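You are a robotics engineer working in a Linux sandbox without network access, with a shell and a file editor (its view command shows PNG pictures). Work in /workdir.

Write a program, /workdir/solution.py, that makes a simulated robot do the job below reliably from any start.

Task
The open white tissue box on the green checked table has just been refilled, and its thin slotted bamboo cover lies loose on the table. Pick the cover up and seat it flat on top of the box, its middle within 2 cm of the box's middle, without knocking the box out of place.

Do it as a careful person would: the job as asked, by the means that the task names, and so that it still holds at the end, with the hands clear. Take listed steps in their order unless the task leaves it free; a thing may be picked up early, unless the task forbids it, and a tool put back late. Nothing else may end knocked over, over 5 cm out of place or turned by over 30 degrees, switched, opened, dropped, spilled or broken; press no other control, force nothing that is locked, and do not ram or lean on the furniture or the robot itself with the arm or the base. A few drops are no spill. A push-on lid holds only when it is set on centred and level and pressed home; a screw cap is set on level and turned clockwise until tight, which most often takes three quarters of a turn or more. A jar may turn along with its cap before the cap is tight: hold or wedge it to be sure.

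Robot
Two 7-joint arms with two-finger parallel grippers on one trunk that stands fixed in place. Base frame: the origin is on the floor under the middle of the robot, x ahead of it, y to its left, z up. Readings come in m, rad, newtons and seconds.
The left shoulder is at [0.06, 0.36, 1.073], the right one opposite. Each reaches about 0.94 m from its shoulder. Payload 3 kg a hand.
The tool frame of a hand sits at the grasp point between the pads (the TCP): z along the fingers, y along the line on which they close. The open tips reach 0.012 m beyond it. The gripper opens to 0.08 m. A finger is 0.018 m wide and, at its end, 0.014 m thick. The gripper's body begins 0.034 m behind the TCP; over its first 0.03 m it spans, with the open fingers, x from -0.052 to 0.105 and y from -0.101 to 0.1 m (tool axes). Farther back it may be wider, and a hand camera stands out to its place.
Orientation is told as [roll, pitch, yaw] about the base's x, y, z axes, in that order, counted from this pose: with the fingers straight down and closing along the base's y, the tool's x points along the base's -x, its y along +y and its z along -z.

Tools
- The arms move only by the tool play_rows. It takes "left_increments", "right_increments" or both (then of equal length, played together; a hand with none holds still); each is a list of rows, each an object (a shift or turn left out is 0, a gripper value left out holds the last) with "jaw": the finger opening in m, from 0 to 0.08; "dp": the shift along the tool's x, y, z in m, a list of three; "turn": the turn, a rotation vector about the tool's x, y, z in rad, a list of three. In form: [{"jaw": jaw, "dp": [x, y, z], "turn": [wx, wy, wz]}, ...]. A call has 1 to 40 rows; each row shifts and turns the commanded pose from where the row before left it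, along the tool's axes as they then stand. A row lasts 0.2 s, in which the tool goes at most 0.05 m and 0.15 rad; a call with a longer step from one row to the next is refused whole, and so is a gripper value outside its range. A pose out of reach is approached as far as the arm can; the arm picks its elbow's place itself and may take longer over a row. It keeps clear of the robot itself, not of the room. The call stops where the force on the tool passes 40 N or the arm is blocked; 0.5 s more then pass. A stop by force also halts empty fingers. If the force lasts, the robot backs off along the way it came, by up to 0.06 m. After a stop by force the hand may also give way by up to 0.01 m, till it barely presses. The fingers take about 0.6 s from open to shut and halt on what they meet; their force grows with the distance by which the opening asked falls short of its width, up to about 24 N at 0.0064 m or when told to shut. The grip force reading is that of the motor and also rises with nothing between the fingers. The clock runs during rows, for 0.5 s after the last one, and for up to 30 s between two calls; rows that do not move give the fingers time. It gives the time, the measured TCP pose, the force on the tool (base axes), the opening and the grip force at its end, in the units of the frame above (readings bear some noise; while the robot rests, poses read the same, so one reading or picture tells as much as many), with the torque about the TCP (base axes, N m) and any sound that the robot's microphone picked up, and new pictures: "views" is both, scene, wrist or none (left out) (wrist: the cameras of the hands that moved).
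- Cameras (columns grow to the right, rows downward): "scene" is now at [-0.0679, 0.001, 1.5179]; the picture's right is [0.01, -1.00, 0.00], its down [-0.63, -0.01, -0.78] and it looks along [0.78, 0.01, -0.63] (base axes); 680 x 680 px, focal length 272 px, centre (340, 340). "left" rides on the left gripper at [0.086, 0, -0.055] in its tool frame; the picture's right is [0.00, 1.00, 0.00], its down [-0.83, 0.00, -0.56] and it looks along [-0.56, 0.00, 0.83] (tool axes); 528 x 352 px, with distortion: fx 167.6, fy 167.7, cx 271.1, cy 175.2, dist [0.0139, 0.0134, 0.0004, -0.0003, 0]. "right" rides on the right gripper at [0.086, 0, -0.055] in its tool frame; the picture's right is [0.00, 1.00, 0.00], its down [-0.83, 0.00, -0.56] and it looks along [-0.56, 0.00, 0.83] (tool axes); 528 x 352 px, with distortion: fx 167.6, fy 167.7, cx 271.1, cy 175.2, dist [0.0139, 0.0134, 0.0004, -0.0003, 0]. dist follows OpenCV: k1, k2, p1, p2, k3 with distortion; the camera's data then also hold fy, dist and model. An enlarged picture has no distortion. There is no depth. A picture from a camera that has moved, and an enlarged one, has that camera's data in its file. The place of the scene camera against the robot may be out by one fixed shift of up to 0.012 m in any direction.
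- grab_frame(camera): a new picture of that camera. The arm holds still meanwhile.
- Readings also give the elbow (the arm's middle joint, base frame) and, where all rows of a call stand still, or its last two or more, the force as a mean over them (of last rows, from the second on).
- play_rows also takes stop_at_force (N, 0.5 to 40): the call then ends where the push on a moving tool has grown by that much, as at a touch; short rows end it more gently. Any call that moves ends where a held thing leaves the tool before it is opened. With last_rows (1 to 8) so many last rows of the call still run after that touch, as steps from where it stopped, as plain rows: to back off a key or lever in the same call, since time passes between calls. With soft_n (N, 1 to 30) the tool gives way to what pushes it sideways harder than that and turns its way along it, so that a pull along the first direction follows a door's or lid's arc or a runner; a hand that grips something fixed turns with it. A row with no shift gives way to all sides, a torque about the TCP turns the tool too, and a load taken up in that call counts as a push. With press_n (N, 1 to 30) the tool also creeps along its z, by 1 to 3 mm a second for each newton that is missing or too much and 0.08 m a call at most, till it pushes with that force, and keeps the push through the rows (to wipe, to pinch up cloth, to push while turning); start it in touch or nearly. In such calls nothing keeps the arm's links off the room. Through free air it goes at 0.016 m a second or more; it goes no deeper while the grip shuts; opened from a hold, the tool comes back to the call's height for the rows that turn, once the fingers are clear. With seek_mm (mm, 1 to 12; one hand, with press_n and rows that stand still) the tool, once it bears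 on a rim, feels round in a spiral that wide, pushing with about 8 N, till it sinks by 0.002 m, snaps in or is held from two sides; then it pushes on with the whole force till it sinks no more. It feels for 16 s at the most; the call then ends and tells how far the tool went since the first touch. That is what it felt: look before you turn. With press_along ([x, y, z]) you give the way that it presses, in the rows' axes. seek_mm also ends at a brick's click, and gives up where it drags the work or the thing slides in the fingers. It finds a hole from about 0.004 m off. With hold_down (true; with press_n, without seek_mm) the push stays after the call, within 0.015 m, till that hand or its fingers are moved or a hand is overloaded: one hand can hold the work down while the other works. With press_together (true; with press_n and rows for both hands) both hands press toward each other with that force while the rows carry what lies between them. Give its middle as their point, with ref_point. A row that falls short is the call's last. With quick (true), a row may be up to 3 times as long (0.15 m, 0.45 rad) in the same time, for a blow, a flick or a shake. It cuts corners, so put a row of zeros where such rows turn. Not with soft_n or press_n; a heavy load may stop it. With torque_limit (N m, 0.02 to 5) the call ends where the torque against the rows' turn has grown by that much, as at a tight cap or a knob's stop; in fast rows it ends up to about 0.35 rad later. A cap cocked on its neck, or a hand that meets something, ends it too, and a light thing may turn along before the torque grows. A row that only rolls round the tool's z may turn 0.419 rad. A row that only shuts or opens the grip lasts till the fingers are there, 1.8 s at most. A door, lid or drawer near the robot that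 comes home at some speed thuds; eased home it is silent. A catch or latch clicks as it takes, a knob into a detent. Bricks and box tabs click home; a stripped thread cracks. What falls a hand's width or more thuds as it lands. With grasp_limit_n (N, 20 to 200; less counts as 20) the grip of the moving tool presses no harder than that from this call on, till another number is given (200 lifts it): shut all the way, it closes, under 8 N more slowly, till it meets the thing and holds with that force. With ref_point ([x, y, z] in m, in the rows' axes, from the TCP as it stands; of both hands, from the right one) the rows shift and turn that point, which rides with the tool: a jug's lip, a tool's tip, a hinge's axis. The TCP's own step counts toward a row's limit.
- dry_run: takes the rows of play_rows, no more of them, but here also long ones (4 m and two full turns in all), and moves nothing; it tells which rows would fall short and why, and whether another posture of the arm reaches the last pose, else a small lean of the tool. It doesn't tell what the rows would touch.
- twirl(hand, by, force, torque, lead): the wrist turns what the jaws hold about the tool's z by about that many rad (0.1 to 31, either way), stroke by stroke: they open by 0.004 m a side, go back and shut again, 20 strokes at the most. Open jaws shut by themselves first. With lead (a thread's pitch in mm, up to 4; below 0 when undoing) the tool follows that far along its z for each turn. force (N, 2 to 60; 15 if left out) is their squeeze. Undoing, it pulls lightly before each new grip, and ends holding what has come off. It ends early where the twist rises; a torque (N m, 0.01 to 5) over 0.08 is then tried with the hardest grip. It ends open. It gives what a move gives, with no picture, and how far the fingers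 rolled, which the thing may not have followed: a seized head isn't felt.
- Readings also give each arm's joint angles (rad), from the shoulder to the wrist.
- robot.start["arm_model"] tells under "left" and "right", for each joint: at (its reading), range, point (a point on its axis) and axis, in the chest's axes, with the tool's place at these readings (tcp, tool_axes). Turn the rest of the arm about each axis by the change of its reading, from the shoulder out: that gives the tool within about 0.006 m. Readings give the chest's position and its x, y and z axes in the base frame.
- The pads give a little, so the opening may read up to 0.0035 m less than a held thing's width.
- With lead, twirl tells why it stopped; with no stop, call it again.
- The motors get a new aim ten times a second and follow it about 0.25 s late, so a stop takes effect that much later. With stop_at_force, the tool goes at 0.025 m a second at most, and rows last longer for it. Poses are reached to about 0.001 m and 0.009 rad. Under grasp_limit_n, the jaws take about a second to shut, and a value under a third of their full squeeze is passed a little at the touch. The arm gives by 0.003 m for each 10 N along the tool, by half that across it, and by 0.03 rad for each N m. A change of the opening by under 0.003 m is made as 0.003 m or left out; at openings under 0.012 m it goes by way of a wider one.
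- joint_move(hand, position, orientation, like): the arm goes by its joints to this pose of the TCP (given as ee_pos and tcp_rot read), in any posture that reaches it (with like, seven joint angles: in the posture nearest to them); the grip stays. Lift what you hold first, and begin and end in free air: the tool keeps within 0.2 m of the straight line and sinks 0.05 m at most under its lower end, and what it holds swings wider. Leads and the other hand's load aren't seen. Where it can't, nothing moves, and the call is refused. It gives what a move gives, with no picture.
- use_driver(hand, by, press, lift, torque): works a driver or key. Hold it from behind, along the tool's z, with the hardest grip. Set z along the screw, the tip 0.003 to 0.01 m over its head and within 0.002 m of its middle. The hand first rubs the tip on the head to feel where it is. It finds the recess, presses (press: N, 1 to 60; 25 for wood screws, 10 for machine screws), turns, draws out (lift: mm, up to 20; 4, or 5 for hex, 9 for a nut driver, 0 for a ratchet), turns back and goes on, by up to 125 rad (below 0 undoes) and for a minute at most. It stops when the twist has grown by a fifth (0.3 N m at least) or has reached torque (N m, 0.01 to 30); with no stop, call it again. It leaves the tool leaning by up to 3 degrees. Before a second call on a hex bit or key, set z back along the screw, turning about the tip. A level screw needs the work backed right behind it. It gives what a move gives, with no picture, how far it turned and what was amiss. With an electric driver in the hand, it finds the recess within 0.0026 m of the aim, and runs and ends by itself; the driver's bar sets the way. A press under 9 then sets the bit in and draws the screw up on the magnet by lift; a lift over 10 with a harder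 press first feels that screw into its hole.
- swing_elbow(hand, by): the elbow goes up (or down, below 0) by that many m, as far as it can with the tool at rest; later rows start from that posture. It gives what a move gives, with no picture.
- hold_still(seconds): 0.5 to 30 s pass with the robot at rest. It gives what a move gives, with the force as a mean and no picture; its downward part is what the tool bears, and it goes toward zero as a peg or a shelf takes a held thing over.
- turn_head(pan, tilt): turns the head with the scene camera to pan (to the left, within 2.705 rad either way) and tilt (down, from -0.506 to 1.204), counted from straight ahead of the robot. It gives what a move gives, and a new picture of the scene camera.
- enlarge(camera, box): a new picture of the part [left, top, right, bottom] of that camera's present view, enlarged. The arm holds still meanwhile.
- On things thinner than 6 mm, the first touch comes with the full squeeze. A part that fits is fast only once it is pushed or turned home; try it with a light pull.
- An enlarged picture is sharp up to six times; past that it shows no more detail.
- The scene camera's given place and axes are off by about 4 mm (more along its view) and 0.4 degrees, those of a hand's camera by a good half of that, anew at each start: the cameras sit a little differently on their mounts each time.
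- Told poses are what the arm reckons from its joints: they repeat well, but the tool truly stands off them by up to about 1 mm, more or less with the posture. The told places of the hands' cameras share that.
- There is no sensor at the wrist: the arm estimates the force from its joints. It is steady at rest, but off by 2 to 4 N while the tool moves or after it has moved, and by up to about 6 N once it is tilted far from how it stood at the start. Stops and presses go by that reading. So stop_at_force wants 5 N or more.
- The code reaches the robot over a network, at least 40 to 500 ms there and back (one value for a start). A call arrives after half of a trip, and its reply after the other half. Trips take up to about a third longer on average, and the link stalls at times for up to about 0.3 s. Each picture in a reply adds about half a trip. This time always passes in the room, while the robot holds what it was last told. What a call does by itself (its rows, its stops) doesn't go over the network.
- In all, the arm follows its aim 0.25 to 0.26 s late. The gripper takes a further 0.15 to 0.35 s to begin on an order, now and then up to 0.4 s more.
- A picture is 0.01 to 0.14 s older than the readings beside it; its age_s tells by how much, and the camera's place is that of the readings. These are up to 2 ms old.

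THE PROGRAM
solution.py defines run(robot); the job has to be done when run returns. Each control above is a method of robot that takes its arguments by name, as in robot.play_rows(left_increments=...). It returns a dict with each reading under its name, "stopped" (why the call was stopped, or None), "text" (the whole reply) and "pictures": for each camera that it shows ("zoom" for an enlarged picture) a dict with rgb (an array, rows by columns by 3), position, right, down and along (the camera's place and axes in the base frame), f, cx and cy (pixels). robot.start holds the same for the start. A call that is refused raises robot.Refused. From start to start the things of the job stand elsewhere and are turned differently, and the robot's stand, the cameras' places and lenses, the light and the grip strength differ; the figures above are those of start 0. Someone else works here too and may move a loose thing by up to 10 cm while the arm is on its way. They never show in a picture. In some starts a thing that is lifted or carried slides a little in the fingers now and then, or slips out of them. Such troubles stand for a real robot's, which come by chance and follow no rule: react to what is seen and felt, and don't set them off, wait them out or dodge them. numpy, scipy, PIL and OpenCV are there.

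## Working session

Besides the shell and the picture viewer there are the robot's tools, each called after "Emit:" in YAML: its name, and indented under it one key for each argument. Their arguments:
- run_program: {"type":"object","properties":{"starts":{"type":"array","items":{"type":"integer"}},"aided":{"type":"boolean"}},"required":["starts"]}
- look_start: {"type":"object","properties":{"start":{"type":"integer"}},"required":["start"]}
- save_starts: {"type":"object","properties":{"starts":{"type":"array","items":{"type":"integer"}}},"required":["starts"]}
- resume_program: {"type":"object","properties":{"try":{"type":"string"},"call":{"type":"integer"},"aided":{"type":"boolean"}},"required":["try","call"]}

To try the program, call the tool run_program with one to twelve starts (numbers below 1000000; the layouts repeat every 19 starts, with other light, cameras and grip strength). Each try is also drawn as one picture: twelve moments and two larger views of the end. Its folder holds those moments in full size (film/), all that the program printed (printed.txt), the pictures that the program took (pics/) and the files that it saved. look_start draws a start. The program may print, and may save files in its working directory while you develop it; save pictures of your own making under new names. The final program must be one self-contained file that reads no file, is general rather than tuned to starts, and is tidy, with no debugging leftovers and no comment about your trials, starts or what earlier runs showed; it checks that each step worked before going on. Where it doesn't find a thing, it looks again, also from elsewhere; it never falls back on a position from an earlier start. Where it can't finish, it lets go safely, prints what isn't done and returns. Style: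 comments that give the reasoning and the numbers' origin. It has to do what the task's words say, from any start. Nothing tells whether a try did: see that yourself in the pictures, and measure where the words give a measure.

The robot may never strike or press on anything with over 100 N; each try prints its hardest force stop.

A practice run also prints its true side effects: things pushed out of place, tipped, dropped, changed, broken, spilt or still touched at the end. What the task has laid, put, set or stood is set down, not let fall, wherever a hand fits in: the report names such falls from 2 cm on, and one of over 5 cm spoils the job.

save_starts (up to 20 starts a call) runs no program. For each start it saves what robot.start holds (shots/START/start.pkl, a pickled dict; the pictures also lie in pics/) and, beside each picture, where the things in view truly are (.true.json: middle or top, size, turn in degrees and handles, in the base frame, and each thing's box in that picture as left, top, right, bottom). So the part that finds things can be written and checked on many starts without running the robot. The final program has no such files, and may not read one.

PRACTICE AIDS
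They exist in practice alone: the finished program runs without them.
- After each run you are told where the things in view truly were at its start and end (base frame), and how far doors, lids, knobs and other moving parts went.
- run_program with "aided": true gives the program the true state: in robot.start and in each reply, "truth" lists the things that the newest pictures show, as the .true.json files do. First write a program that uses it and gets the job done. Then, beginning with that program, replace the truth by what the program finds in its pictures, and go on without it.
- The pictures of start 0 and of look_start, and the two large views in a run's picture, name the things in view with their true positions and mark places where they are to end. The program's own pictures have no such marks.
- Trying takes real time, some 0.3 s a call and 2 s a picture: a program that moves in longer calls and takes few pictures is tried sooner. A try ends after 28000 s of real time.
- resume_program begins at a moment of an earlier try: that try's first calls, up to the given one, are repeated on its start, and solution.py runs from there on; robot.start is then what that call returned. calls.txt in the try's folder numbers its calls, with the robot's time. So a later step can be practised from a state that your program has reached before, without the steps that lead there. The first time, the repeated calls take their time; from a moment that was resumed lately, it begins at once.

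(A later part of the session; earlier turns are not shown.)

```bash
cd /workdir; cat src/d_plan.py src/e_job.py
```

```text
# ------------------------------------------------------------------ planning

HALF_TURNS = (pose(), pose(yaw=np.pi))      # the cover and the box look the same both ways round
HOVER = 0.03            # the cover is brought this high over the rim before it is lowered
LEAST_ROOM = 0.008      # between the arm and anything else
LEAST_SPARE = 0.010     # of the arm's length: a fully stretched arm is not exact
# Where the cover may be set down in the box's frame, nearest first. At the
# last of these its middle is still over 25 mm inside the rim.
SHORTFALLS = np.array(sorted(
    [(x, 0, 0) for x in np.arange(-14, 15) * 0.005] + [(0, y, 0) for y in np.arange(-7, 8) * 0.005 if y],
    key=np.linalg.norm))


def grip_pose(x, y, yaw, lean):
    """The tool's pose in the cover's frame, the fingertips' lowest edge level with its underside."""
    tool = pose(yaw=yaw, pitch=-lean) @ FINGERS_DOWN
    return shifted(tool, (x, y, FINGER_WIDTH / 2 * abs(np.sin(lean))) - TIP * tool[:3, 2])


def grip_choices():
    """All grips and what each costs.

    An upright hand at the middle of a rail holds best. A grip on a short end
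    is farther from the cover's weight and has less play in the slot, but lets
    the hand lean the other way. The hand can lean farther with its camera on
    top (below 0). 0.03 m off the middle, a finger is still 7 mm from the slot's end.
    """
    grips, costs = [], []
    for side, lean in grid((-1, 1), np.radians(np.arange(-30, 21, 5))):
        lean_cost = (lean / np.radians(20)) ** 2
        for along in np.arange(-3, 4) * 0.01:
            grips.append(grip_pose(along, side * RAIL_MIDDLE, 0, lean))
            costs.append(lean_cost + (along / 0.03) ** 2)
        grips.append(grip_pose(side * END_MIDDLE, COVER[2] / 2 * np.tan(lean), np.pi / 2, lean))
        costs.append(lean_cost + 2.5)
    return np.array(grips), np.array(costs)


class Planner:
    """Chooses grips and strokes that the arm reaches with room to spare."""

    def __init__(self, arm, box, clutter):
        self.arm, self.box, self.clutter = arm, box, clutter

    def room(self, poses):
        """For many tool poses, the arm's least distance from the things; -1 where out of reach."""
        joints, reached = self.arm.solve(poses)
        centres, radii = self.arm.links(joints)
        hand = placed(poses, HAND_POINTS)
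        points = np.concatenate([centres, hand], 1)
        radii = np.concatenate([radii, np.zeros(len(HAND_POINTS))])
        away = np.minimum(block_distance(points, self.box, BOX), self.clutter.distance(points))
        room = (away - radii).min(1)
        over_table = (points[..., 2] - radii).min(1) - self.box[2, 3]
        # The table's height is known better than the outline of things on it.
        room = np.where(over_table > LEAST_ROOM, room, over_table)
        return np.where(reached & (self.arm.spare_reach(poses) > LEAST_SPARE), room, -1)

    def set_downs(self, grips):
        """For each grip, the best pose of the cover on the rim, the hand's turn being free.

        Returns these poses and their costs, for the cover turned either way.
        """
        results = []
        for half_turn in HALF_TURNS:
            seats = raised(self.box, BOX[2]) @ shifted(np.tile(half_turn, (len(SHORTFALLS), 1, 1)), SHORTFALLS)
            tools = seats @ grips[:, None]
            spare = np.minimum(self.arm.spare_reach(tools), self.arm.spare_reach(raised(tools, HOVER)))
            nearest = np.argmax(spare > LEAST_SPARE, axis=1)
            spare = spare[np.arange(len(grips)), nearest]
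            short = np.linalg.norm(SHORTFALLS[nearest], axis=1)
            cost = 4 * (short > 0.006) + short / 0.01 + np.maximum(0, 1 - spare / 0.03) ** 2
            usable = (spare > LEAST_SPARE) & (self.room(seats[nearest] @ grips) > LEAST_ROOM / 2)
            results.append((seats[nearest], np.where(usable, cost, np.inf)))
        return results

    def transfer(self, cover, tried):
        """The cheapest way to take the cover to the box: cost, cover's pose, grip and seat.

        Hand poses near those already tried cost more, so that no failure repeats itself.
        """
        grips, grip_cost = grip_choices()
        set_downs = self.set_downs(grips)
        best = (np.inf, None, None, None)
        for half_turn in HALF_TURNS:
            picks = cover @ half_turn @ grips
            room = self.room(picks)
            if cover[2, 3] < self.box[2, 3] + BOX[2] / 2:
                fingers = placed(picks, FINGER_POINTS)
                room = np.minimum(room, 2 * block_distance(fingers, self.box, BOX).min(1))
            pick_cost = np.where(room > LEAST_ROOM, 8 * np.maximum(0, 1 - room / 0.04) ** 2, np.inf)
            pick_cost += 0.1 * np.abs(self.arm.swivel(self.arm.pose, picks))
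            for earlier in tried:
                pick_cost += 3 * (np.abs(picks - earlier)[:, :3] < (0.3, 0.3, 0.3, 0.02)).all((1, 2))
            for seats, seat_cost in set_downs:
                cost = grip_cost + pick_cost + seat_cost + 0.3 * np.abs(self.arm.swivel(picks, seats @ grips))
                index = np.argmin(cost)
                if cost[index] < best[0]:
                    best = (cost[index], cover @ half_turn, grips[index], seats[index])
        return best

    def seat(self, grip):
        """The best pose on the rim for a cover that is already held so, or None."""
        options = [(cost[0] + 0.3 * abs(self.arm.swivel(self.arm.pose, seats[0] @ grip)), seats[0])
                   for seats, cost in self.set_downs(grip[None])]
        cost, seat = min(options, key=lambda option: option[0])
        return seat if np.isfinite(cost) else None

    def stroke(self, cover):
        """Start and end of a fingertip push that slides the cover home along one of the box's axes."""
        offset = (cover - self.box)[:3, 3] @ self.box[:3, :3]
        axis = np.argmax(np.abs(offset[:2]))
        forward = -np.sign(offset[axis]) * self.box[:3, axis]
        yaw = np.arctan2(forward[1], forward[0])
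        # The fingertips' front edge meets the cover 3.5 mm over the rim and
        # stops 1 mm short of the box's wall.
        goal = raised(self.box, BOX[2] + 0.0035)[:3, 3] - (BOX[axis] / 2 + 0.001) * forward
        goal += offset[1 - axis] * self.box[:3, 1 - axis]
        for lean in np.radians(np.arange(10, 51, 5)):
            end = pose(yaw=yaw, pitch=-lean) @ FINGERS_DOWN
            end[:3, 3] = goal - end[:3, :3] @ (-FINGER_WIDTH / 2, 0, TIP)
            start = shifted(end, -(abs(offset[axis]) + 0.012) * forward)
            if self.arm.spare_reach(end) > 0.015 and self.room(np.array([start, end])).min() > LEAST_ROOM:
                return start, end
        return None


# ------------------------------------------------------------------ the job

ATTEMPTS = 12
TRAVEL_Z = TABLE_Z + 0.26       # an empty hand passes over everything on the table
CARRY_Z = TABLE_Z + 0.205       # a sagging cover clears the rim, a level one the handbag
SEATED = (0.008, np.radians(4))     # well inside the 2 cm asked, yet more than the cameras err
SURE = 0.7      # true fits have a support over 0.8, false ones under 0.5


def lifted(tool, cover, height):
    """The tool's pose moved away from the cover's face."""
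    return shifted(tool, height * cover[:3, 2])


class Job:
    def __init__(self, robot):
        self.robot = robot
        self.arms = [Arm(robot, 'left'), Arm(robot, 'right')]
        self.cameras = {name: Camera(name) for name in ('scene', 'left', 'right')}
        self.cover = self.box = self.box_in_scene = self.clutter = None
        self.grip = None        # the tool's pose in the cover's frame, while the cover is held
        self.tried = []

    # Moving about

    def rise(self):
        """Lift the hand out from among the things."""
        arm = self.arm
        if arm.pose[2, 3] < TRAVEL_Z - 0.02:
            arm.move(arm.within_reach(raised(arm.pose, 0.03)),
                     arm.within_reach(raised(arm.pose, TRAVEL_Z - arm.pose[2, 3])))

    def park(self, arm):
        """High in front of its own shoulder, an arm hides nothing from the scene camera."""
        goal = pose(arm.shoulder + (0.38, 0.04 * arm.outward, 0.06)) @ FINGERS_DOWN
        if distance(arm.pose, goal) > 0.01:
            arm.move(goal)

    def use(self, arm):
        if arm is not self.arm:
            self.rise()
            self.park(self.arm)
            self.arm = arm

    def come_down_to(self, goal):
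        """Travel high, then straight down to the goal."""
        self.rise()
        self.arm.move(self.arm.within_reach(raised(goal, max(0.02, TRAVEL_Z - goal[2, 3]))), goal)

    # Looking

    def look(self, camera=None, hidden_by=()):
        """A new picture, from the working hand unless another camera is named."""
        camera = camera or self.arm.side
        picture = self.robot.grab_frame(camera=camera)['pictures'][camera]
        hands = [block for arm in self.arms for block in hand_blocks(arm)]
        return View(picture, self.cameras[camera], hands + list(hidden_by))

    def survey(self):
        """Find the box, the cover and what else stands near them.

        The scene camera tells where to look, the hand's camera measures. While
        the fits are poor, it looks again from other sides.
        """
        self.rise()
        for arm in self.arms:
            self.park(arm)
        scene = self.look('scene')
        box, box_support, cover, cover_support = find_things([scene])
        middle = np.array([0.75, 0.15, TABLE_Z])        # of the table in front of the robot
        views = []
        for aside in (0.0, 0.7, -0.7):
            for thing, support, height, turn in ((box, box_support, 0.30, aside), (cover, cover_support, 0.36, aside - 0.5)):
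                target = raised(thing, 0.03)[:3, 3] if support > 0.3 else middle
                self.arm.move(self.arm.view_pose(target, height, turn))
                views.append(self.look())
            box, box_support, cover, cover_support = find_things(views)
            if min(box_support, cover_support) > SURE:
                break
        else:
            raise Setback(f'the {"box" if box_support < SURE else "cover"} was not found')
        behind = [solid(cover, COVER, 0.004)]
        self.box, _ = refine(BOX_SHAPE, box, views, LEVEL, behind, learn=True)
        self.box_in_scene, _ = find(BOX_SHAPE, around(box, 0.03, [0]), [scene], LEVEL, behind)
        self.cover = cover
        self.clutter = Clutter([scene] + views, self.box, self.cover)

    def on_rim(self):
        return abs(self.cover[2, 3] - self.box[2, 3] - BOX[2]) < 0.006 and slope(self.cover) < np.radians(3)

    def seated(self):
        return self.on_rim() and np.all(np.less(misfit(self.cover, self.box), SEATED))

    def check_cover(self):
        """Measure the cover afresh from close by; someone may have moved it."""
        view = self.look()
        level = slope(self.cover) < 0.001
        behind = [solid(self.box, BOX)] if self.cover[2, 3] < TABLE_Z + 0.01 else []
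        cover, support = track(COVER_SHAPE, self.cover, [view], LEVEL if level else LOOSE, behind)
        if support < SURE or distance(cover, self.cover) > 0.015:
            raise Setback('the cover is no longer where it was')
        self.cover = refine(COVER_SHAPE, cover, [view], LEVEL, behind, learn=True)[0] if level else cover

    def check_grip(self):
        """Make sure that the cover is still held, and measure how it has slid in the fingers."""
        if not self.holds():
            raise Setback('the cover slipped out of the fingers')
        # Between the pads it can slide and swing, but hardly move towards either of them.
        freedom = Freedom((1, 0.3, 0.7, 0.2, 0.7, 0.15), self.grip)
        cover, support = track(COVER_SHAPE, self.held(), [self.look()], freedom)
        if support > SURE:
            self.grip = np.linalg.inv(cover) @ self.arm.pose

    def check_box(self):
        """Follow the box if someone has moved it. The scene camera sees its walls under the hand."""
        view = self.look('scene', [solid(self.held(), COVER, 0.012)])
        seen, support = refine(BOX_SHAPE, self.box_in_scene, [view], LEVEL)
        if support < SURE:
            seen, support = find(BOX_SHAPE, around(self.box_in_scene, 0.11, range(-30, 31, 15)), [view])
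        if support < SURE or np.all(np.less(misfit(seen, self.box_in_scene), (0.004, 0.05))):
            return False
        turn = pose(yaw=heading(seen) - heading(self.box_in_scene))
        self.box = shifted(self.box @ turn, (seen - self.box_in_scene)[:3, 3])
        self.box_in_scene = seen
        return True

    # Handling the cover

    def holds(self):
        """The pads give, so a held rail reads up to 3.5 mm under its width."""
        return self.grip is not None and abs(self.arm.opening - RAIL) < 0.005

    def held(self):
        return self.arm.pose @ np.linalg.inv(self.grip)

    def pick(self, grip):
        arm = self.arm
        self.tried.append(self.cover @ grip)
        arm.set_jaws(RAIL_OPENING)
        self.come_down_to(arm.within_reach(lifted(self.cover @ grip, self.cover, 0.10)))
        self.check_cover()
        # A finger that lands on the cover stops 8 mm early; then the hand tries a little to either side.
        for aside in (0, 0.004, -0.004):
            arm.move(lifted(self.cover @ grip, self.cover, 0.03), step=0.02)
            self.check_cover()
            goal = self.cover @ grip @ pose((0, aside, 0))
            arm.move(lifted(goal, self.cover, 0.016), step=0.02)
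            arm.feel(lifted(goal, self.cover, -0.003), 6)
            if (arm.pose - goal)[:3, 3] @ self.cover[:3, 2] < 0.004:
                break
        else:
            raise Setback('the finger did not get into the slot')
        self.check_cover()
        if self.cover[2, 3] < TABLE_Z + 0.01:
            arm.move(raised(arm.pose, 0.001))       # so that the fingertips don't scrape
        arm.set_jaws(0)
        self.grip = np.linalg.inv(self.cover) @ arm.pose
        if not self.holds():
            raise Setback('the fingers did not close on the cover')
        arm.move(lifted(arm.pose, self.cover, 0.02), step=0.01)
        self.check_grip()

    def carry_over(self, place):
        """Bring the held cover to hover over this place, by way of the carrying height."""
        arm = self.arm
        over = raised(place @ self.grip, HOVER)
        arm.move(arm.within_reach(raised(arm.pose, max(0, CARRY_Z - self.held()[2, 3]))), step=0.025)
        arm.move(arm.within_reach(raised(over, CARRY_Z - HOVER - place[2, 3])), over, step=0.025)

    def set_down(self, place):
        """Lower the hovering cover until it bears on this place, and let go."""
        arm = self.arm
        arm.move(raised(place @ self.grip, 0.016), step=0.02)
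        for force in (5, 8):        # the force reading is rough, so an early stop is tried again
            arm.feel(raised(place @ self.grip, -0.01), force)
            if self.held()[2, 3] - place[2, 3] < 0.007:
                return self.release()
        raise Setback('something is in the way of the cover')

    def release(self):
        self.grip = None
        self.arm.set_jaws(RAIL_OPENING - 0.002)
        self.arm.move(self.arm.within_reach(raised(self.arm.pose, HOVER)), step=0.01)

    def place(self, seat):
        self.carry_over(seat)
        for _ in range(3):
            self.check_grip()
            moved = self.check_box()
            seat = Planner(self.arm, self.box, self.clutter).seat(self.grip)
            if seat is None:
                raise Setback('the box is out of reach with this grip')
            if not moved:
                return self.set_down(seat)
            self.carry_over(seat)
        raise Setback('the box does not stay in one place')

    def slide(self, start, end):
        """Push the cover along the rim with both fingertips, which also squares it."""
        arm = self.arm
        arm.set_jaws(0.06)
        self.come_down_to(raised(start, 0.03))
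        arm.move(start, step=0.01)
        arm.feel(end, 8)
        arm.move(shifted(arm.pose, 0.015 * unit((start - end)[:3, 3])), step=0.01)

    def recover(self):
        """After a setback: put a cover that is still held back where it came from, and open the hand."""
        arm = self.arm
        arm.note(self.robot.hold_still(seconds=0.5))
        if self.holds():
            try:
                self.carry_over(self.cover)
                self.set_down(self.cover)
            except (Setback, self.robot.Refused):
                if self.holds():
                    arm.feel(raised(arm.pose, TABLE_Z - self.held()[2, 3] - 0.005), 8)
                    self.release()
        self.grip = None
        self.rise()

    def advance(self):
        """One step nearer to the goal: a push if the cover lies on the rim, else a lift."""
        planners = [Planner(arm, self.box, self.clutter) for arm in self.arms]
        if self.on_rim() and misfit(self.cover, self.box)[1] < np.radians(10):
            for planner in planners:
                stroke = planner.stroke(self.cover)
                if stroke:
                    self.use(planner.arm)
                    return self.slide(*stroke)
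        plans = [(*planner.transfer(self.cover, self.tried), planner.arm) for planner in planners]
        _, cover, grip, seat, arm = min(plans, key=lambda plan: plan[0])
        if cover is None:
            raise Setback('no grip reaches both the cover and the box')
        self.cover = cover
        self.use(arm)
        self.pick(grip)
        self.place(seat)

    def run(self):
        for attempt in range(ATTEMPTS + 1):
            try:
                self.recover()
                self.survey()
                if self.seated():
                    print(f'Done: the cover lies flat on the box, {misfit(self.cover, self.box)[0] * 1000:.0f} mm off its middle.')
                    return
                if attempt < ATTEMPTS:
                    self.advance()
            except (Setback, self.robot.Refused) as trouble:
                print(f'Starting again: {trouble}.')
        print('Not done: the cover is not seated on the box.')


def run(robot):
    Job(robot).run()
```

```bash
cd /workdir; cat src/c_see.py
```

```text
# ------------------------------------------------------------------ pictures

def unit(vectors):
    return vectors / (np.linalg.norm(vectors, axis=-1, keepdims=True) + 1e-12)


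def solid(thing, size, margin=0.0):
    """The cover or the box as a block: pose, low corner and high corner."""
    return thing, size * (-0.5, -0.5, 0) - margin, size * (0.5, 0.5, 1) + margin


def hand_blocks(arm):
    """Blocks that enclose the hand's body and its fingers."""
    half = arm.opening / 2
    blocks = [((-0.052, -0.105, -0.3), (0.033, 0.105, -0.04))]
    for side in (-1, 1):
        for thickness, back, front in ((0.017, -0.012, TIP + 0.002), (0.030, -0.04, -0.008)):
            inner, outer = sorted((side * (half - 0.002), side * (half + thickness)))
            blocks.append(((-0.012, inner, back), (0.012, outer, front)))
    return [(arm.pose, np.array(low), np.array(high)) for low, high in blocks]


class Camera:
    """A camera and how far it sits off its told place: a shift and a turn in its own axes."""

    def __init__(self, name):
        self.name, self.mount = name, np.zeros(6)


# What a hand's camera is off by on each axis: in all a good 2 mm, more along its view, and 0.2 degrees.
MOUNT_SPREAD = np.array([0.0016, 0.0016, 0.0035, 0.0025, 0.0025, 0.0025])


class View:
    """A picture with its camera, and the colour measures that tell the things apart."""

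    def __init__(self, picture, camera, hidden_by=()):
        self.camera = camera
        self.told_position = np.array(picture['position'], float)
        self.told_axes = np.array([picture['right'], picture['down'], picture['along']], float)
        self.focal = np.array([picture['f'], picture.get('fy') or picture['f']])
        # OpenCV counts from the first pixel's middle, the camera's data from its corner.
        self.centre = np.array([picture['cx'], picture['cy']]) - 0.5
        rgb = np.asarray(picture['rgb'], np.float32)
        self.size = np.array(rgb.shape[1::-1])
        self.blind = self.outline_of(hidden_by)
        if picture.get('dist') is not None:
            matrix = np.vstack([np.column_stack([np.diag(self.focal), self.centre]), (0, 0, 1)])
            lens = matrix, np.array(picture['dist'], float)
            rgb = cv2.undistort(rgb, *lens)
            self.blind |= ndimage.binary_dilation(cv2.undistort(np.ones_like(rgb[..., 0]), *lens) < 0.99)
        rgb = cv2.GaussianBlur(rgb, (0, 0), 0.7)
        # In ratios of the colours the light's strength drops out. The 25 keeps
        # the grain of dark parts down.
        red, green, blue = cv2.split(np.log(rgb + 25))
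        orange = red - 0.4 * green - 0.6 * blue
        # The less orange parts of a picture tell its cast. Weighed by its brightness
        # among its neighbours, colour no longer bleeds over an edge into the dark.
        orange -= np.percentile(orange, 30)
        orange *= np.exp(green) / cv2.GaussianBlur(np.exp(green), (0, 0), 4)
        self.measures = {'orange': orange,
                         'white': rgb[..., 2] / np.percentile(rgb[..., 2], 98),
                         'green': 2 * green - red - blue - 2 * np.abs(red - green),
                         'bright': green}

    @property
    def position(self):
        return self.told_position + self.camera.mount[:3] @ self.told_axes

    @property
    def axes(self):
        return Rotation.from_rotvec(self.camera.mount[3:]).as_matrix().T @ self.told_axes

    def project(self, points):
        """Pixels and depths of points; those behind the camera land outside the picture."""
        local = (points - self.position) @ self.axes.T
        depth = local[..., 2]
        return self.centre + self.focal * local[..., :2] / np.maximum(depth, 1e-6)[..., None], depth

    def read(self, image, points, behind=()):
        """The image's values where these points appear; NaN where they can't be seen."""
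        columns, rows = np.moveaxis(self.project(points)[0], -1, 0)
        image = np.where(self.blind, np.nan, image)
        values = ndimage.map_coordinates(image, [rows, columns], np.float32, order=1, cval=np.nan)
        for block in behind:
            values[self.meets(points - self.position, block) < 0.98] = np.nan
        return values

    def blurred(self, image, width, point):
        """The image blurred by what this width (m) measures in it at that point."""
        return cv2.GaussianBlur(image, (0, 0), width * self.focal[0] / np.linalg.norm(point - self.position))

    def meets(self, rays, block):
        """Where rays from the camera enter a block, in their own lengths; inf for a miss."""
        frame, low, high = block
        origin, rays = (self.position - frame[:3, 3]) @ frame[:3, :3], rays @ frame[:3, :3] + 1e-12
        first, second = (low - origin) / rays, (high - origin) / rays
        enter, leave = np.minimum(first, second).max(-1), np.maximum(first, second).min(-1)
        return np.where((enter < leave) & (leave > 0), enter, np.inf)

    def outline_of(self, blocks):
        """The mask of the pixels that show these blocks, in squares of four."""
        pixels = np.stack(np.meshgrid(*(np.arange(0, size, 4) + 1.5 for size in self.size)), -1)
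        rays = ((pixels - self.centre) / self.focal) @ self.axes[:2] + self.axes[2]
        mask = np.zeros(rays.shape[:2], bool)
        for block in blocks:
            mask |= np.isfinite(self.meets(rays, block))
        return np.kron(mask, np.ones((4, 4), bool))[:self.size[1], :self.size[0]]


# ------------------------------------------------------------------ fitting outlines

class Shape:
    """How the cover or the box looks: its outline, its faces and the colour measure that shows it.

    The contrast is about the least by which the measure drops at the outline,
    in a hazy picture. The radii are those of the upright, upper and lower edges.
    """

    def __init__(self, size, radii, measure, contrast, slot=None):
        self.size, self.slot, self.measure, self.contrast = size, slot, measure, contrast
        upright, top, bottom = radii
        x, y, z = np.eye(3)
        # An edge: its middle, direction and length, the normals of its two faces, and its radius.
        self.edges = []
        for across, along, i in ((x, y, 0), (y, x, 1)):
            for side, (up, radius) in itertools.product((-1, 1), ((1, top), (-1, bottom))):
                level = (size[2] / 2 + up * (size[2] / 2 - radius)) * z
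                self.edges.append((level + side * (size[i] / 2 - radius) * across, along,
                                   size[1 - i] - 2 * upright, side * across, up * z, radius))
                if slot is not None:
                    self.edges.append((level + side * (slot[i] / 2 + radius) * across, along,
                                       slot[1 - i] - 3 * upright, -side * across, up * z, radius))
        # Spots on the faces, in half sizes from the middle: the box's walls, the cover's flat sides.
        if slot is None:
            for a, b in grid((-1, 1), (-1, 1)):
                middle = size / 2 * (a, b, 1) - upright * np.array([a, b, 0])
                self.edges.append((middle, z, size[2] - top - bottom, a * x, b * y, upright))
            spots = np.vstack([grid((-1, 1), (-0.5, 0.5), (-0.5, 0.5)), grid((-0.6, 0.6), (-1, 1), (-0.5, 0.5))])
        else:
            spots = grid((-0.7, 0, 0.7), (-0.6, 0.6), (-1, 1))
        self.spots, self.normals = (spots + z) * size / 2, np.trunc(spots)

    def faces(self, poses, view):
        """The spots at these poses, and which of them face the camera."""
        sight = (view.position - poses[..., None, :3, 3]) @ poses[..., :3, :3] - self.spots
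        return placed(poses, self.spots), (sight * self.normals).sum(-1) > 0

    def outline(self, poses, view, spacing):
        """Edge points at these poses, the way out of the outline there, and which lie on it."""
        rows = [(middle + part * length * along, along, one, other, [radius] * 3)
                for middle, along, length, one, other, radius in self.edges
                for count in [int(length / spacing) + 1]
                for part in (np.arange(count) + 0.5) / count - 0.5]
        middle, along, one, other, radius = np.swapaxes(rows, 0, 1)
        turn = poses[..., :3, :3]
        sight = (view.position - poses[..., None, :3, 3]) @ turn - middle
        on_outline = (sight * one).sum(-1) * (sight * other).sum(-1) < 0
        out = unit(np.cross(along, sight))
        out *= np.sign((out * (one + other)).sum(-1, keepdims=True))
        points = middle + radius * out
        if self.slot is not None:
            # Seen at a flat angle, the slot shows its far wall and not what lies under it.
            outer = (np.abs(middle[:, :2]) > self.slot / 2 + 0.01).any(-1)
            for level in (0.001, self.size[2] - 0.001):
                passing = points + 0.002 * out + sight * (level - points[..., 2:]) / sight[..., 2:]
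                on_outline &= outer | (np.abs(passing[..., :2]) < self.slot / 2).all(-1)
        return placed(poses, points), out @ turn.swapaxes(-1, -2), on_outline


COVER_SHAPE = Shape(COVER, (0.002, 0.002, 0.002), 'orange', 0.3, SLOT)
BOX_SHAPE = Shape(BOX, (0.012, 0.002, 0.005), 'white', 0.35)


class Freedom:
    """How a fit may move a thing: shifts along and turns about the axes of a pivot fixed to it."""

    def __init__(self, shares, pivot=np.eye(4)):
        # A turn of 0.1 rad moves the outline about as far as a shift of 0.01 m.
        self.scale, self.pivot = np.array(shares) * np.repeat((1, 10), 3), pivot

    def move(self, poses, steps):
        steps = steps * self.scale
        change = np.tile(np.eye(4), steps.shape[:-1] + (1, 1))
        turns = Rotation.from_rotvec(steps[..., 3:].reshape(-1, 3)).as_matrix()
        change[..., :3, :3], change[..., :3, 3] = turns.reshape(steps.shape[:-1] + (3, 3)), steps[..., :3]
        return poses @ self.pivot @ change @ np.linalg.inv(self.pivot)

    def rates(self, thing, points, ways):
        """How far each of a step's six numbers moves the thing's points along these ways."""
        pivot = thing @ self.pivot
        turning = np.cross(points - pivot[:3, 3], ways)
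        return np.hstack([ways @ pivot[:3, :3], turning @ pivot[:3, :3]]) * self.scale


LEVEL = Freedom((1, 1, 0, 0, 0, 1))
LOOSE = Freedom((1, 1, 1, 1, 1, 1))


def rate(shape, poses, views, slack, behind, with_outline=True):
    """How well each pose explains the pictures: the colour of its faces and the contrast across its outline.

    That is read this far (m) inside and outside of the outline, which forgives
    as much error. What can't be seen speaks neither for a pose nor against it.
    """
    def mean(values, counted):
        scores = np.zeros(counted.shape)
        scores[counted] = np.nan_to_num(np.tanh(values / shape.contrast))
        return scores.sum(1) / np.maximum(counted.sum(1), 1)

    total = np.zeros(len(poses))
    for view in views:
        image = view.blurred(view.measures[shape.measure], 0.4 * slack, np.median(poses[:, :3, 3], 0))
        for part in np.array_split(np.arange(len(poses)), len(poses) // 2000 + 1):
            spots, facing = shape.faces(poses[part], view)
            total[part] += mean(view.read(image, spots[facing], behind) - shape.contrast, facing)
            if with_outline:
                points, out, shown = shape.outline(poses[part], view, 3 * slack + 0.005)
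                inside, outside = (view.read(image, (points + way * out)[shown], behind) for way in (-slack, slack))
                total[part] += mean(inside - outside, shown)
    return total


def search(shape, guesses, views, freedom, behind=(), coarsest=0.012):
    """The best pose near any of the guesses: the fittest are varied by ever smaller steps."""
    chance = np.random.default_rng(0)
    poses = guesses.reshape(-1, 4, 4)
    poses = poses[np.argsort(-rate(shape, poses, views, coarsest, behind, with_outline=False))[:5000]]
    for slack in np.geomspace(coarsest, 0.0025, 9):
        kept = poses[np.argsort(-rate(shape, poses, views, slack, behind))[:int(5000 * slack)]]
        steps = chance.normal(0, slack / 2, (25, len(kept), 6))
        steps[0] = 0
        poses = freedom.move(kept, steps).reshape(-1, 4, 4)
    return kept[0]


def find_edges(shape, thing, view, window, behind):
    """For each visible point of the outline, the strongest edge within the window (m) of it.

    Returns the points, the ways out of the outline, the gaps to the edges,
    their strengths (0 to 1) and the size of a pixel there.
    """
    points, out, shown = shape.outline(thing, view, 0.003)
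    points, out = points[shown], out[shown]
    pixel = np.maximum(view.project(points)[1], 0.01) / view.focal[0]
    # The drop is read over three pixels or a millimetre, whichever is more.
    step = np.maximum(pixel, 0.0003)[:, None]
    parts = np.linspace(-1, 1, 33)
    ways = np.maximum(window, 2.5 * step) * parts
    image = view.measures[shape.measure]
    inside, outside = (view.read(image, points[:, None] + way[..., None] * out[:, None], behind)
                       for way in (ways - 1.5 * step, ways + 1.5 * step))
    drop = (inside - outside) / shape.contrast
    seen = np.isfinite(drop[:, np.abs(parts) < 0.3]).all(1)
    drop = np.nan_to_num(drop)
    best = np.argmax(drop * (1 - 0.4 * parts ** 2), axis=1)[:, None]
    peak, way = np.take_along_axis(drop, best, 1), np.take_along_axis(ways, best, 1)
    crest = np.maximum(drop - 0.7 * peak, 0) * (np.abs(ways - way) < 2 * step)
    gap = (crest * ways).sum(1) / (crest.sum(1) + 1e-9)
    strength = np.clip(2 * peak[:, 0] - 0.4, 0, 1)
    return [values[seen] for values in (points, out, gap, strength, pixel)]


def refine(shape, thing, views, freedom, behind=(), learn=False):
    """Fit the outline to the edges near it, leaving out what is behind the given blocks.

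    Returns the pose and its support: the share of the visible outline that
    lies on an edge. With learn, the mount of the views' camera is fitted too:
    a thing of known size on a known level tells how far off the camera is.
    """
    camera = views[0].camera
    # The unknowns are counted in their usual sizes, 0.01 m for the thing's steps.
    usual = np.concatenate([np.full(6, 0.01), learn * MOUNT_SPREAD])
    change = np.concatenate([np.zeros(6), camera.mount / MOUNT_SPREAD])
    for window in np.geomspace(0.006, 0.002, 8):
        found = []
        for view in views:
            points, out, *rest = find_edges(shape, thing, view, window, behind)
            rates = [freedom.rates(thing, points, out),
                     -out @ view.axes.T, np.cross(out, points - view.position) @ view.axes.T]
            found.append([np.hstack(rates) * usual] + rest)
        rates, gaps, strength, pixel = map(np.concatenate, zip(*found))
        if strength.sum() < 20:
            return thing, 0.0
        # Neighbouring points err alike, so about 30 of them count as one reading.
        weights = strength / (0.0003 + pixel / 2) ** 2 / 30
        step = np.zeros(12)
        for _ in range(5):
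            trusted = rates.T * weights / (1 + ((gaps - rates @ step) / (0.3 * window)) ** 2)
            step = np.linalg.solve(trusted @ rates + np.eye(12), trusted @ gaps - change)
        change += step
        thing = freedom.move(thing, (step * usual)[:6])
        camera.mount = camera.mount + (step * usual)[6:]
    # A sliver proves nothing: at least 90 points, 0.27 m of outline, are asked for.
    return thing, np.sum((strength > 0.3) & (np.abs(gaps) < 0.001 + pixel)) / max(len(gaps), 90)


def track(shape, guess, views, freedom, behind=()):
    """The pose near a good guess, and its support. A farther one must be clearly better."""
    near = refine(shape, guess, views, freedom, behind)
    far = refine(shape, search(shape, guess, views, freedom, behind, 0.008), views, freedom, behind)
    return far if far[1] > near[1] + 0.02 else near


def anywhere(z):
    """Level poses all over the space that the arms reach, 15 mm and 15 degrees apart."""
    places = grid(np.arange(0.3, 1.15, 0.015), np.arange(-0.6, 0.7, 0.015), (z,))
    return np.array([shifted(np.tile(pose(yaw=yaw), (len(places), 1, 1)), places)
                     for yaw in np.radians(np.arange(0, 180, 15))])


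def around(thing, reach, turns=range(0, 180, 15)):
    """Level poses within reach (m) of this one, 10 mm apart, turned by these degrees."""
    shifts = np.arange(-reach, reach + 0.005, 0.01)
    return LEVEL.move(thing, grid(shifts, shifts, (0,), (0,), (0,), np.radians(turns)) / (1, 1, 1, 1, 1, 10))


def find(shape, guesses, views, freedom=LEVEL, behind=()):
    return refine(shape, search(shape, guesses, views, freedom, behind), views, freedom, behind)


def find_cover(views, box):
    """The cover's pose and its support: flat on the table, flat on the rim, or else aslant."""
    on_table = find(COVER_SHAPE, anywhere(TABLE_Z), views, LEVEL, [solid(box, BOX)])
    on_rim = find(COVER_SHAPE, around(raised(box, BOX[2]), 0.09), views)
    return max(on_table, on_rim, key=lambda fit: fit[1])


def find_things(views):
    """The box and the cover, each with its support. Either may hide a part of the other."""
    box = search(BOX_SHAPE, anywhere(TABLE_Z), views, LEVEL)
    cover, cover_support = find_cover(views, box)
    box, box_support = find(BOX_SHAPE, around(box, 0.07), views, LEVEL, [solid(cover, COVER, 0.004)])
    return box, box_support, cover, cover_support


class Clutter:
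    """Whatever else stands on the table: the space in which no camera sees the cloth behind it."""

    CELL = 0.01
    HEIGHT = 0.19       # the tallest thing on the table is a handbag

    def __init__(self, views, box, cover):
        self.corner = (box + cover)[:3, 3] / 2 * (1, 1, 0) + (-0.6, -0.6, TABLE_Z + self.CELL / 2)
        shape = (120, 120, round(self.HEIGHT / self.CELL))
        cells = self.corner + self.CELL * np.moveaxis(np.indices(shape), 0, -1)
        near = np.minimum(block_distance(cells, box, BOX), block_distance(cells, cover, COVER))
        known = [solid(box, BOX, 0.012), solid(cover, COVER, 0.012)]
        free = near < 0.02
        for view in views:
            entry = np.min([view.meets(cells - view.position, block) for block in known], axis=0)
            # Most of what lies beside the two things is cloth, which tells its looks in this light.
            beside = cells[..., 0, :][np.isinf(entry[..., 0]) & (near[..., 0] < 0.15)]
            cloth = np.ones(shape, bool)
            for measure, leeway in (('green', 0.22), ('bright', 0.8)):
                image = view.blurred(view.measures[measure], 0.006, cover[:3, 3])
                cloth &= view.read(image, cells) > np.nanpercentile(view.read(image, beside), 65) - leeway
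            free |= np.where(np.isinf(entry), cloth, entry > 1)
        # Things stand on the table, so they lie within the cloth's outline and are
        # filled from the ground up. Narrow remains are shadows and gleams.
        patches, _ = ndimage.label(ndimage.binary_opening(free[..., 0], np.ones((3, 3))))
        table = patches == np.argmax(np.bincount(patches[patches > 0]))
        table = cv2.fillConvexPoly(np.uint8(table), cv2.convexHull(cv2.findNonZero(np.uint8(table))), 1)
        footprints = ndimage.binary_opening((table > 0) & ~free[..., 0], np.ones((4, 4)))
        self.filled = np.logical_and.accumulate(~free, axis=2) & footprints[..., None]
        self.field = ndimage.distance_transform_edt(~np.pad(self.filled, ((0, 0), (0, 0), (0, 10)))) * self.CELL

    def distance(self, points):
        index = np.moveaxis((points - self.corner) / self.CELL, -1, 0)
        return ndimage.map_coordinates(self.field, index, order=1, mode='nearest')
```

```bash
cd /workdir; ls runs | tail -30; cat src/z_spy.py; cat runs/007_start11/log.txt | cut -c1-260 | head -120
```

```text
002_start0
003_start0
004_start1
004_start2
004_start4
005_start11
005_start12
005_start14
005_start16
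005_start18
005_start19
005_start21
005_start3
005_start7
005_start8
006_start12
006_start18
006_start3
007_start11
007_start2
007_start21
007_start4


import pickle,inspect,time
np.set_printoptions(precision=3,suppress=True,linewidth=200)
_log=open('log.txt','w'); _print=print
def log(*a): _print(*a,file=_log,flush=True)
def print(*a): log('>>>',*a); _print(*a)
def _d(T): return f"[{T[0,3]:.4f} {T[1,3]:.4f} {T[2,3]:.4f}] yaw {np.degrees(heading(T)):.1f} tilt {np.degrees(slope(T)):.1f}"
class Spy:
    def __init__(s,r): s._r=r; s.start=r.start; s.Refused=r.Refused; s.last=r.start; s.n=0; s.calls=0
    def __getattr__(s,n):
        f=getattr(s._r,n)
        def g(**k):
            r=f(**k); s.calls+=1
            if 'left_ee_pos' in r: s.last=r
            if r['stopped']: log('   stop:',r['stopped'][:150])
            if n=='grab_frame':
                s.n+=1; p=dict(r['pictures'][k['camera']]); p['camera']=k['camera']; who=inspect.stack()[2].function
                pickle.dump(dict(pic=p,truth=r.get('truth',[]),who=who,kind=k['camera'],read={k:v for k,v in s.last.items() if k not in('pictures','text','truth')}),open(f'v{s.n:02d}.pkl','wb'))
                log(f"  v{s.n:02d} call {s.calls} t={s.last['time_s']}",who,k['camera'],[(o['name'][-5:],o['centre'],o['yaw'],o['tilt']) for o in r.get('truth',[]) if 'tissue' in o['name']])
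            return r
        return g
def _wrap(name,fmt,owner=None):
    f=getattr(owner,name) if owner else globals()[name]
    def g(*a,**k):
        r=f(*a,**k); log('    ',name,fmt(r,*a)); return r
    if owner: setattr(owner,name,g)
    else: globals()[name]=g
_wrap('find_things',lambda r,*a:f"box {_d(r[0])} {r[1]:.2f} cover {_d(r[2])} {r[3]:.2f}")
_wrap('track',lambda r,*a:f"{_d(r[0])} {r[1]:.2f}")
_wrap('check_box',lambda r,s:f"{r} {_d(s.box)}",Job)
_wrap('feel',lambda r,s,goal,f:f"{f} N, ended {((s.pose-goal)[:3,3]*1000).round(1)} from goal",Arm)
_wrap('set_jaws',lambda r,s,o:f"{o:.4f} -> {s.opening}",Arm)
def _plan(r,s,*a):
    if r[1] is None: return s.arm.side+' none'
    g=r[2]; return f"{s.arm.side} cost {r[0]:.1f} tip {(g[:3,3]+TIP*g[:3,2])[:2]} lean {np.degrees(np.arcsin(-g[2,0])):.0f} off {((r[3]-s.box)[:3,3]@s.box[:3,:3])[:2]}"
_wrap('transfer',_plan,Planner)
_wrap('stroke',lambda r,s,c:s.arm.side+(' none' if r is None else ' '+_d(r[1])),Planner)
def run(robot): Job(Spy(robot)).run()
  v01 call 4 t=6.3 survey scene [('cover', [0.894, 0.201, 0.754], -45.0, 0), ('e box', [0.839, -0.01, 0.812], -45.0, 0)]
     find_things box [0.8372 -0.0117 0.7500] yaw 134.5 tilt 0.0 0.89 cover [0.8949 0.1995 0.7500] yaw 135.6 tilt 0.0 0.99
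  v02 call 6 t=12.1 survey left [('cover', [0.894, 0.201, 0.754], -45.0, 0), ('e box', [0.839, -0.01, 0.812], -45.0, 0)]
  v03 call 8 t=14.9 survey left [('cover', [0.894, 0.201, 0.754], -45.0, 0), ('e box', [0.839, -0.01, 0.812], -45.0, 0)]
     find_things box [0.8397 -0.0120 0.7500] yaw 135.2 tilt 0.0 1.00 cover [0.8943 0.1979 0.7500] yaw 135.0 tilt 0.0 1.00
     transfer left cost 2.8 tip [-0.075  0.   ] lean 5 off [0. 0.]
     transfer right none
     set_jaws 0.0615 -> 0.062
  v04 call 11 t=24.9 check_cover left [('cover', [0.894, 0.201, 0.754], -45.0, 0), ('e box', [0.839, -0.01, 0.812], -45.0, 0)]
     track [0.8967 0.2011 0.7500] yaw -44.8 tilt 0.0 0.98
  v05 call 13 t=27.5 check_cover left [('cover', [0.95, 0.273, 0.754], -43.0, 0), ('e box', [0.839, -0.01, 0.812], -45.0, 0)]
     track [0.8903 0.2055 0.7500] yaw -42.5 tilt 0.0 0.15
>>> Starting again: the cover is no longer where it was.
  v06 call 17 t=35.1 survey scene [('cover', [0.95, 0.273, 0.754], -43.0, 0), ('e box', [0.839, -0.01, 0.812], -45.0, 0)]
     find_things box [0.8373 -0.0121 0.7500] yaw 134.6 tilt 0.0 0.89 cover [0.9522 0.2694 0.7500] yaw 136.5 tilt 0.0 0.97
  v07 call 19 t=40.9 survey left [('cover', [0.95, 0.273, 0.754], -43.0, 0), ('e box', [0.839, -0.01, 0.812], -45.0, 0)]
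  v08 call 21 t=44.0 survey left [('cover', [0.95, 0.273, 0.754], -43.0, 0), ('e box', [0.839, -0.01, 0.812], -45.0, 0)]
     find_things box [0.8388 -0.0115 0.7500] yaw 134.9 tilt 0.0 1.00 cover [0.9506 0.2707 0.7500] yaw 136.7 tilt 0.0 1.00
     transfer left cost 4.9 tip [ 0.075 -0.002] lean -30 off [0. 0.]
     transfer right none
     set_jaws 0.0615 -> 0.062
>>> Starting again: the left arm fell short of its goal.
  v09 call 26 t=56.0 survey scene [('cover', [0.95, 0.273, 0.754], -43.0, 0), ('e box', [0.839, -0.01, 0.812], -45.0, 0)]
     find_things box [0.8372 -0.0121 0.7500] yaw 134.6 tilt 0.0 0.89 cover [0.9521 0.2697 0.7500] yaw 136.5 tilt 0.0 0.96
  v10 call 28 t=61.5 survey left [('cover', [0.95, 0.273, 0.754], -43.0, 0), ('e box', [0.839, -0.01, 0.812], -45.0, 0)]
  v11 call 30 t=64.7 survey left [('cover', [0.95, 0.273, 0.754], -43.0, 0), ('e box', [0.839, -0.01, 0.812], -45.0, 0)]
     find_things box [0.8395 -0.0120 0.7500] yaw 135.0 tilt 0.0 1.00 cover [0.9514 0.2703 0.7500] yaw 136.9 tilt 0.0 1.00
     transfer left cost 7.9 tip [ 0.075 -0.002] lean -30 off [0. 0.]
     transfer right none
     set_jaws 0.0615 -> 0.062
>>> Starting again: the left arm fell short of its goal.
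  v12 call 35 t=76.1 survey scene [('cover', [0.95, 0.273, 0.754], -43.0, 0), ('e box', [0.839, -0.01, 0.812], -45.0, 0)]
     find_things box [0.8373 -0.0120 0.7500] yaw 134.6 tilt 0.0 0.89 cover [0.9522 0.2695 0.7500] yaw 136.5 tilt 0.0 0.97
  v13 call 37 t=81.5 survey left [('cover', [0.95, 0.273, 0.754], -43.0, 0), ('e box', [0.839, -0.01, 0.812], -45.0, 0)]
  v14 call 39 t=84.7 survey left [('cover', [0.95, 0.273, 0.754], -43.0, 0), ('e box', [0.839, -0.01, 0.812], -45.0, 0)]
     find_things box [0.8392 -0.0118 0.7500] yaw 135.1 tilt 0.0 1.00 cover [0.9509 0.2701 0.7500] yaw 136.8 tilt 0.0 1.00
     transfer left cost 10.9 tip [ 0.075 -0.002] lean -30 off [0. 0.]
     transfer right none
     set_jaws 0.0615 -> 0.062
>>> Starting again: the left arm fell short of its goal.
  v15 call 44 t=96.2 survey scene [('cover', [0.95, 0.273, 0.754], -43.0, 0), ('e box', [0.839, -0.01, 0.812], -45.0, 0)]
     find_things box [0.8373 -0.0119 0.7500] yaw 134.5 tilt 0.0 0.89 cover [0.9524 0.2699 0.7500] yaw 136.4 tilt 0.0 0.96
  v16 call 46 t=101.7 survey left [('cover', [0.95, 0.273, 0.754], -43.0, 0), ('e box', [0.839, -0.01, 0.812], -45.0, 0)]
  v17 call 48 t=105.0 survey left [('cover', [0.95, 0.273, 0.754], -43.0, 0), ('e box', [0.839, -0.01, 0.812], -45.0, 0)]
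     find_things box [0.8395 -0.0118 0.7500] yaw 135.0 tilt 0.0 1.00 cover [0.9513 0.2703 0.7500] yaw 136.8 tilt 0.0 1.00
     transfer left cost 14.2 tip [ 0.075 -0.002] lean -30 off [0. 0.]
     transfer right none
     set_jaws 0.0615 -> 0.062
>>> Starting again: the left arm fell short of its goal.
  v18 call 53 t=116.7 survey scene [('cover', [0.95, 0.273, 0.754], -43.0, 0), ('e box', [0.839, -0.01, 0.812], -45.0, 0)]
     find_things box [0.8372 -0.0119 0.7500] yaw 134.6 tilt 0.0 0.89 cover [0.9521 0.2701 0.7500] yaw 136.7 tilt 0.0 0.96
  v19 call 55 t=122.2 survey left [('cover', [0.95, 0.273, 0.754], -43.0, 0), ('e box', [0.839, -0.01, 0.812], -45.0, 0)]
  v20 call 57 t=125.4 survey left [('cover', [0.95, 0.273, 0.754], -43.0, 0), ('e box', [0.839, -0.01, 0.812], -45.0, 0)]
     find_things box [0.8394 -0.0119 0.7500] yaw 135.0 tilt 0.0 1.00 cover [0.9511 0.2702 0.7500] yaw 136.7 tilt 0.0 1.00
     transfer left cost 17.7 tip [ 0.075 -0.002] lean -30 off [0. 0.]
     transfer right none
     set_jaws 0.0615 -> 0.062
>>> Starting again: the left arm fell short of its goal.
  v21 call 62 t=137.1 survey scene [('cover', [0.95, 0.273, 0.754], -43.0, 0), ('e box', [0.839, -0.01, 0.812], -45.0, 0)]
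     find_things box [0.8373 -0.0119 0.7500] yaw 134.6 tilt 0.0 0.89 cover [0.9520 0.2698 0.7500] yaw 136.5 tilt 0.0 0.97
  v22 call 64 t=142.5 survey left [('cover', [0.95, 0.273, 0.754], -43.0, 0), ('e box', [0.839, -0.01, 0.812], -45.0, 0)]
  v23 call 66 t=145.7 survey left [('cover', [0.95, 0.273, 0.754], -43.0, 0), ('e box', [0.839, -0.01, 0.812], -45.0, 0)]
     find_things box [0.8395 -0.0117 0.7500] yaw 135.0 tilt 0.0 1.00 cover [0.9513 0.2702 0.7500] yaw 136.7 tilt 0.0 1.00
     transfer left cost 19.9 tip [ 0.075 -0.002] lean -30 off [0. 0.]
     transfer right none
     set_jaws 0.0615 -> 0.062
>>> Starting again: the left arm fell short of its goal.
  v24 call 71 t=157.5 survey scene [('cover', [0.95, 0.273, 0.754], -43.0, 0), ('e box', [0.839, -0.01, 0.812], -45.0, 0)]
     find_things box [0.8371 -0.0122 0.7500] yaw 134.9 tilt 0.0 0.98 cover [0.7976 0.0608 0.8750] yaw -68.6 tilt 0.0 0.10
  v25 call 73 t=163.2 survey left [('cover', [0.95, 0.273, 0.754], -43.0, 0), ('e box', [0.839, -0.01, 0.812], -45.0, 0)]
  v26 call 75 t=165.8 survey left [('cover', [0.95, 0.273, 0.754], -43.0, 0), ('e box', [0.839, -0.01, 0.812], -45.0, 0)]
     find_things box [0.8394 -0.0116 0.7500] yaw 135.1 tilt 0.0 0.96 cover [0.9509 0.2698 0.7500] yaw 136.8 tilt 0.0 1.00
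     transfer left none
     transfer right none
>>> Starting again: no grip reaches both the cover and the box.
  v27 call 78 t=174.1 survey scene [('cover', [0.95, 0.273, 0.754], -43.0, 0), ('e box', [0.839, -0.01, 0.812], -45.0, 0)]
     find_things box [0.3259 0.3681 0.7500] yaw 34.2 tilt 0.0 0.39 cover [0.3162 0.4039 0.7500] yaw 47.3 tilt 0.0 0.00
>>> Starting again: the left arm fell short of its goal.
  v28 call 82 t=181.0 survey scene [('cover', [0.95, 0.273, 0.754], -43.0, 0), ('e box', [0.839, -0.01, 0.812], -45.0, 0)]
     find_things box [0.8373 -0.0120 0.7500] yaw 134.6 tilt 0.0 0.88 cover [0.9521 0.2698 0.7500] yaw 136.6 tilt 0.0 0.97
  v29 call 84 t=186.5 survey left [('cover', [0.95, 0.273, 0.754], -43.0, 0), ('e box', [0.839, -0.01, 0.812], -45.0, 0)]
  v30 call 86 t=189.8 survey left [('cover', [0.95, 0.273, 0.754], -43.0, 0), ('e box', [0.839, -0.01, 0.812], -45.0, 0)]
     find_things box [0.8395 -0.0117 0.7500] yaw 135.1 tilt 0.0 1.00 cover [0.9513 0.2707 0.7500] yaw 136.8 tilt 0.0 1.00
     transfer left none
     transfer right none
>>> Starting again: no grip reaches both the cover and the box.
  v31 call 89 t=198.3 survey scene [('cover', [0.95, 0.273, 0.754], -43.0, 0), ('e box', [0.839, -0.01, 0.812], -45.0, 0)]
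     find_things box [0.8372 -0.0122 0.7500] yaw 134.7 tilt 0.0 0.89 cover [0.8110 0.1256 0.8750] yaw -143.3 tilt 0.0 0.34
  v32 call 91 t=203.9 survey left [('cover', [0.95, 0.273, 0.754], -43.0, 0), ('e box', [0.839, -0.01, 0.812], -45.0, 0)]
  v33 call 93 t=206.7 survey left [('cover', [0.95, 0.273, 0.754], -43.0, 0), ('e box', [0.839, -0.01, 0.812], -45.0, 0)]
     find_things box [0.8390 -0.0118 0.7500] yaw 135.0 tilt 0.0 1.00 cover [0.9500 0.2694 0.7500] yaw 136.8 tilt 0.0 1.00
     transfer left none
     transfer right none
>>> Starting again: no grip reaches both the cover and the box.
  v34 call 96 t=215.5 survey scene [('cover', [0.95, 0.273, 0.754], -43.0, 0), ('e box', [0.839, -0.01, 0.812], -45.0, 0)]
     find_things box [0.8372 -0.0122 0.7500] yaw 134.7 tilt 0.0 0.89 cover [0.8139 0.1174 0.8750] yaw -146.8 tilt 0.0 0.18
  v35 call 98 t=221.2 survey left [('cover', [0.95, 0.273, 0.754], -43.0, 0), ('e box', [0.839, -0.01, 0.812], -45.0, 0)]
  v36 call 100 t=223.8 survey left [('cover', [0.95, 0.273, 0.754], -43.0, 0), ('e box', [0.839, -0.01, 0.812], -45.0, 0)]
     find_things box [0.8390 -0.0116 0.7500] yaw 135.0 tilt 0.0 0.95 cover [0.9504 0.2699 0.7500] yaw 136.5 tilt 0.0 1.00
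     transfer left none
     transfer right none
>>> Starting again: no grip reaches both the cover and the box.
  v37 call 103 t=232.1 survey scene [('cover', [0.95, 0.273, 0.754], -43.0, 0), ('e box', [0.839, -0.01, 0.812], -45.0, 0)]
     find_things box [0.3345 0.4090 0.7500] yaw 26.7 tilt 0.0 0.69 cover [0.3794 0.5772 0.8750] yaw 98.9 tilt 0.0 0.10
>>> Starting again: the left arm fell short of its goal.
>>> Not done: the cover is not seated on the box.
```

```bash
cd /workdir; head -c 9000 runs/007_start11/calls.txt; echo; cat runs/007_start11/printed.txt
```

```text
1 1.1 s hold_still
2 3.5 s play_rows
3 6.3 s play_rows
4 6.5 s grab_frame
5 12.1 s play_rows
6 12.2 s grab_frame
7 14.9 s play_rows
8 15.1 s grab_frame
9 20.8 s play_rows
10 24.9 s play_rows
11 25.1 s grab_frame
12 27.5 s play_rows
13 27.6 s grab_frame
14 29.2 s hold_still
15 31.5 s play_rows
16 35.1 s play_rows
17 35.3 s grab_frame
18 40.9 s play_rows
19 41.0 s grab_frame
20 44.0 s play_rows
21 44.2 s grab_frame
22 49.4 s play_rows
23 51.0 s play_rows
24 52.1 s hold_still
25 56.0 s play_rows
26 56.2 s grab_frame
27 61.5 s play_rows
28 61.6 s grab_frame
29 64.7 s play_rows
30 64.9 s grab_frame
31 69.8 s play_rows
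32 71.3 s play_rows
33 72.5 s hold_still
34 76.1 s play_rows
35 76.3 s grab_frame
36 81.5 s play_rows
37 81.7 s grab_frame
38 84.7 s play_rows
39 84.9 s grab_frame
40 89.7 s play_rows
41 91.2 s play_rows
42 92.4 s hold_still
43 96.2 s play_rows
44 96.4 s grab_frame
45 101.7 s play_rows
46 101.9 s grab_frame
47 105.0 s play_rows
48 105.2 s grab_frame
49 110.0 s play_rows
50 111.8 s play_rows
51 113.0 s hold_still
52 116.7 s play_rows
53 116.9 s grab_frame
54 122.2 s play_rows
55 122.4 s grab_frame
56 125.4 s play_rows
57 125.6 s grab_frame
58 130.3 s play_rows
59 132.1 s play_rows
60 133.3 s hold_still
61 137.1 s play_rows
62 137.3 s grab_frame
63 142.5 s play_rows
64 142.7 s grab_frame
65 145.7 s play_rows
66 145.9 s grab_frame
67 151.0 s play_rows
68 152.7 s play_rows
69 153.9 s hold_still
70 157.5 s play_rows
71 157.7 s grab_frame
72 163.2 s play_rows
73 163.4 s grab_frame
74 165.8 s play_rows
75 166.0 s grab_frame
76 171.4 s hold_still
77 174.1 s play_rows
78 174.2 s grab_frame
79 177.7 s play_rows
80 178.9 s hold_still
81 181.0 s play_rows
82 181.2 s grab_frame
83 186.5 s play_rows
84 186.8 s grab_frame
85 189.8 s play_rows
86 190.0 s grab_frame
87 195.2 s hold_still
88 198.3 s play_rows
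89 198.5 s grab_frame
90 203.9 s play_rows
91 204.1 s grab_frame
92 206.7 s play_rows
93 206.9 s grab_frame
94 212.3 s hold_still
95 215.5 s play_rows
96 215.7 s grab_frame
97 221.2 s play_rows
98 221.3 s grab_frame
99 223.8 s play_rows
100 224.0 s grab_frame
101 229.4 s hold_still
102 232.1 s play_rows
103 232.3 s grab_frame
104 235.9 s play_rows

Starting again: the cover is no longer where it was.
Starting again: the left arm fell short of its goal.
Starting again: the left arm fell short of its goal.
Starting again: the left arm fell short of its goal.
Starting again: the left arm fell short of its goal.
Starting again: the left arm fell short of its goal.
Starting again: the left arm fell short of its goal.
Starting again: no grip reaches both the cover and the box.
Starting again: the left arm fell short of its goal.
Starting again: no grip reaches both the cover and the box.
Starting again: no grip reaches both the cover and the box.
Starting again: no grip reaches both the cover and the box.
Starting again: the left arm fell short of its goal.
Not done: the cover is not seated on the box.
```

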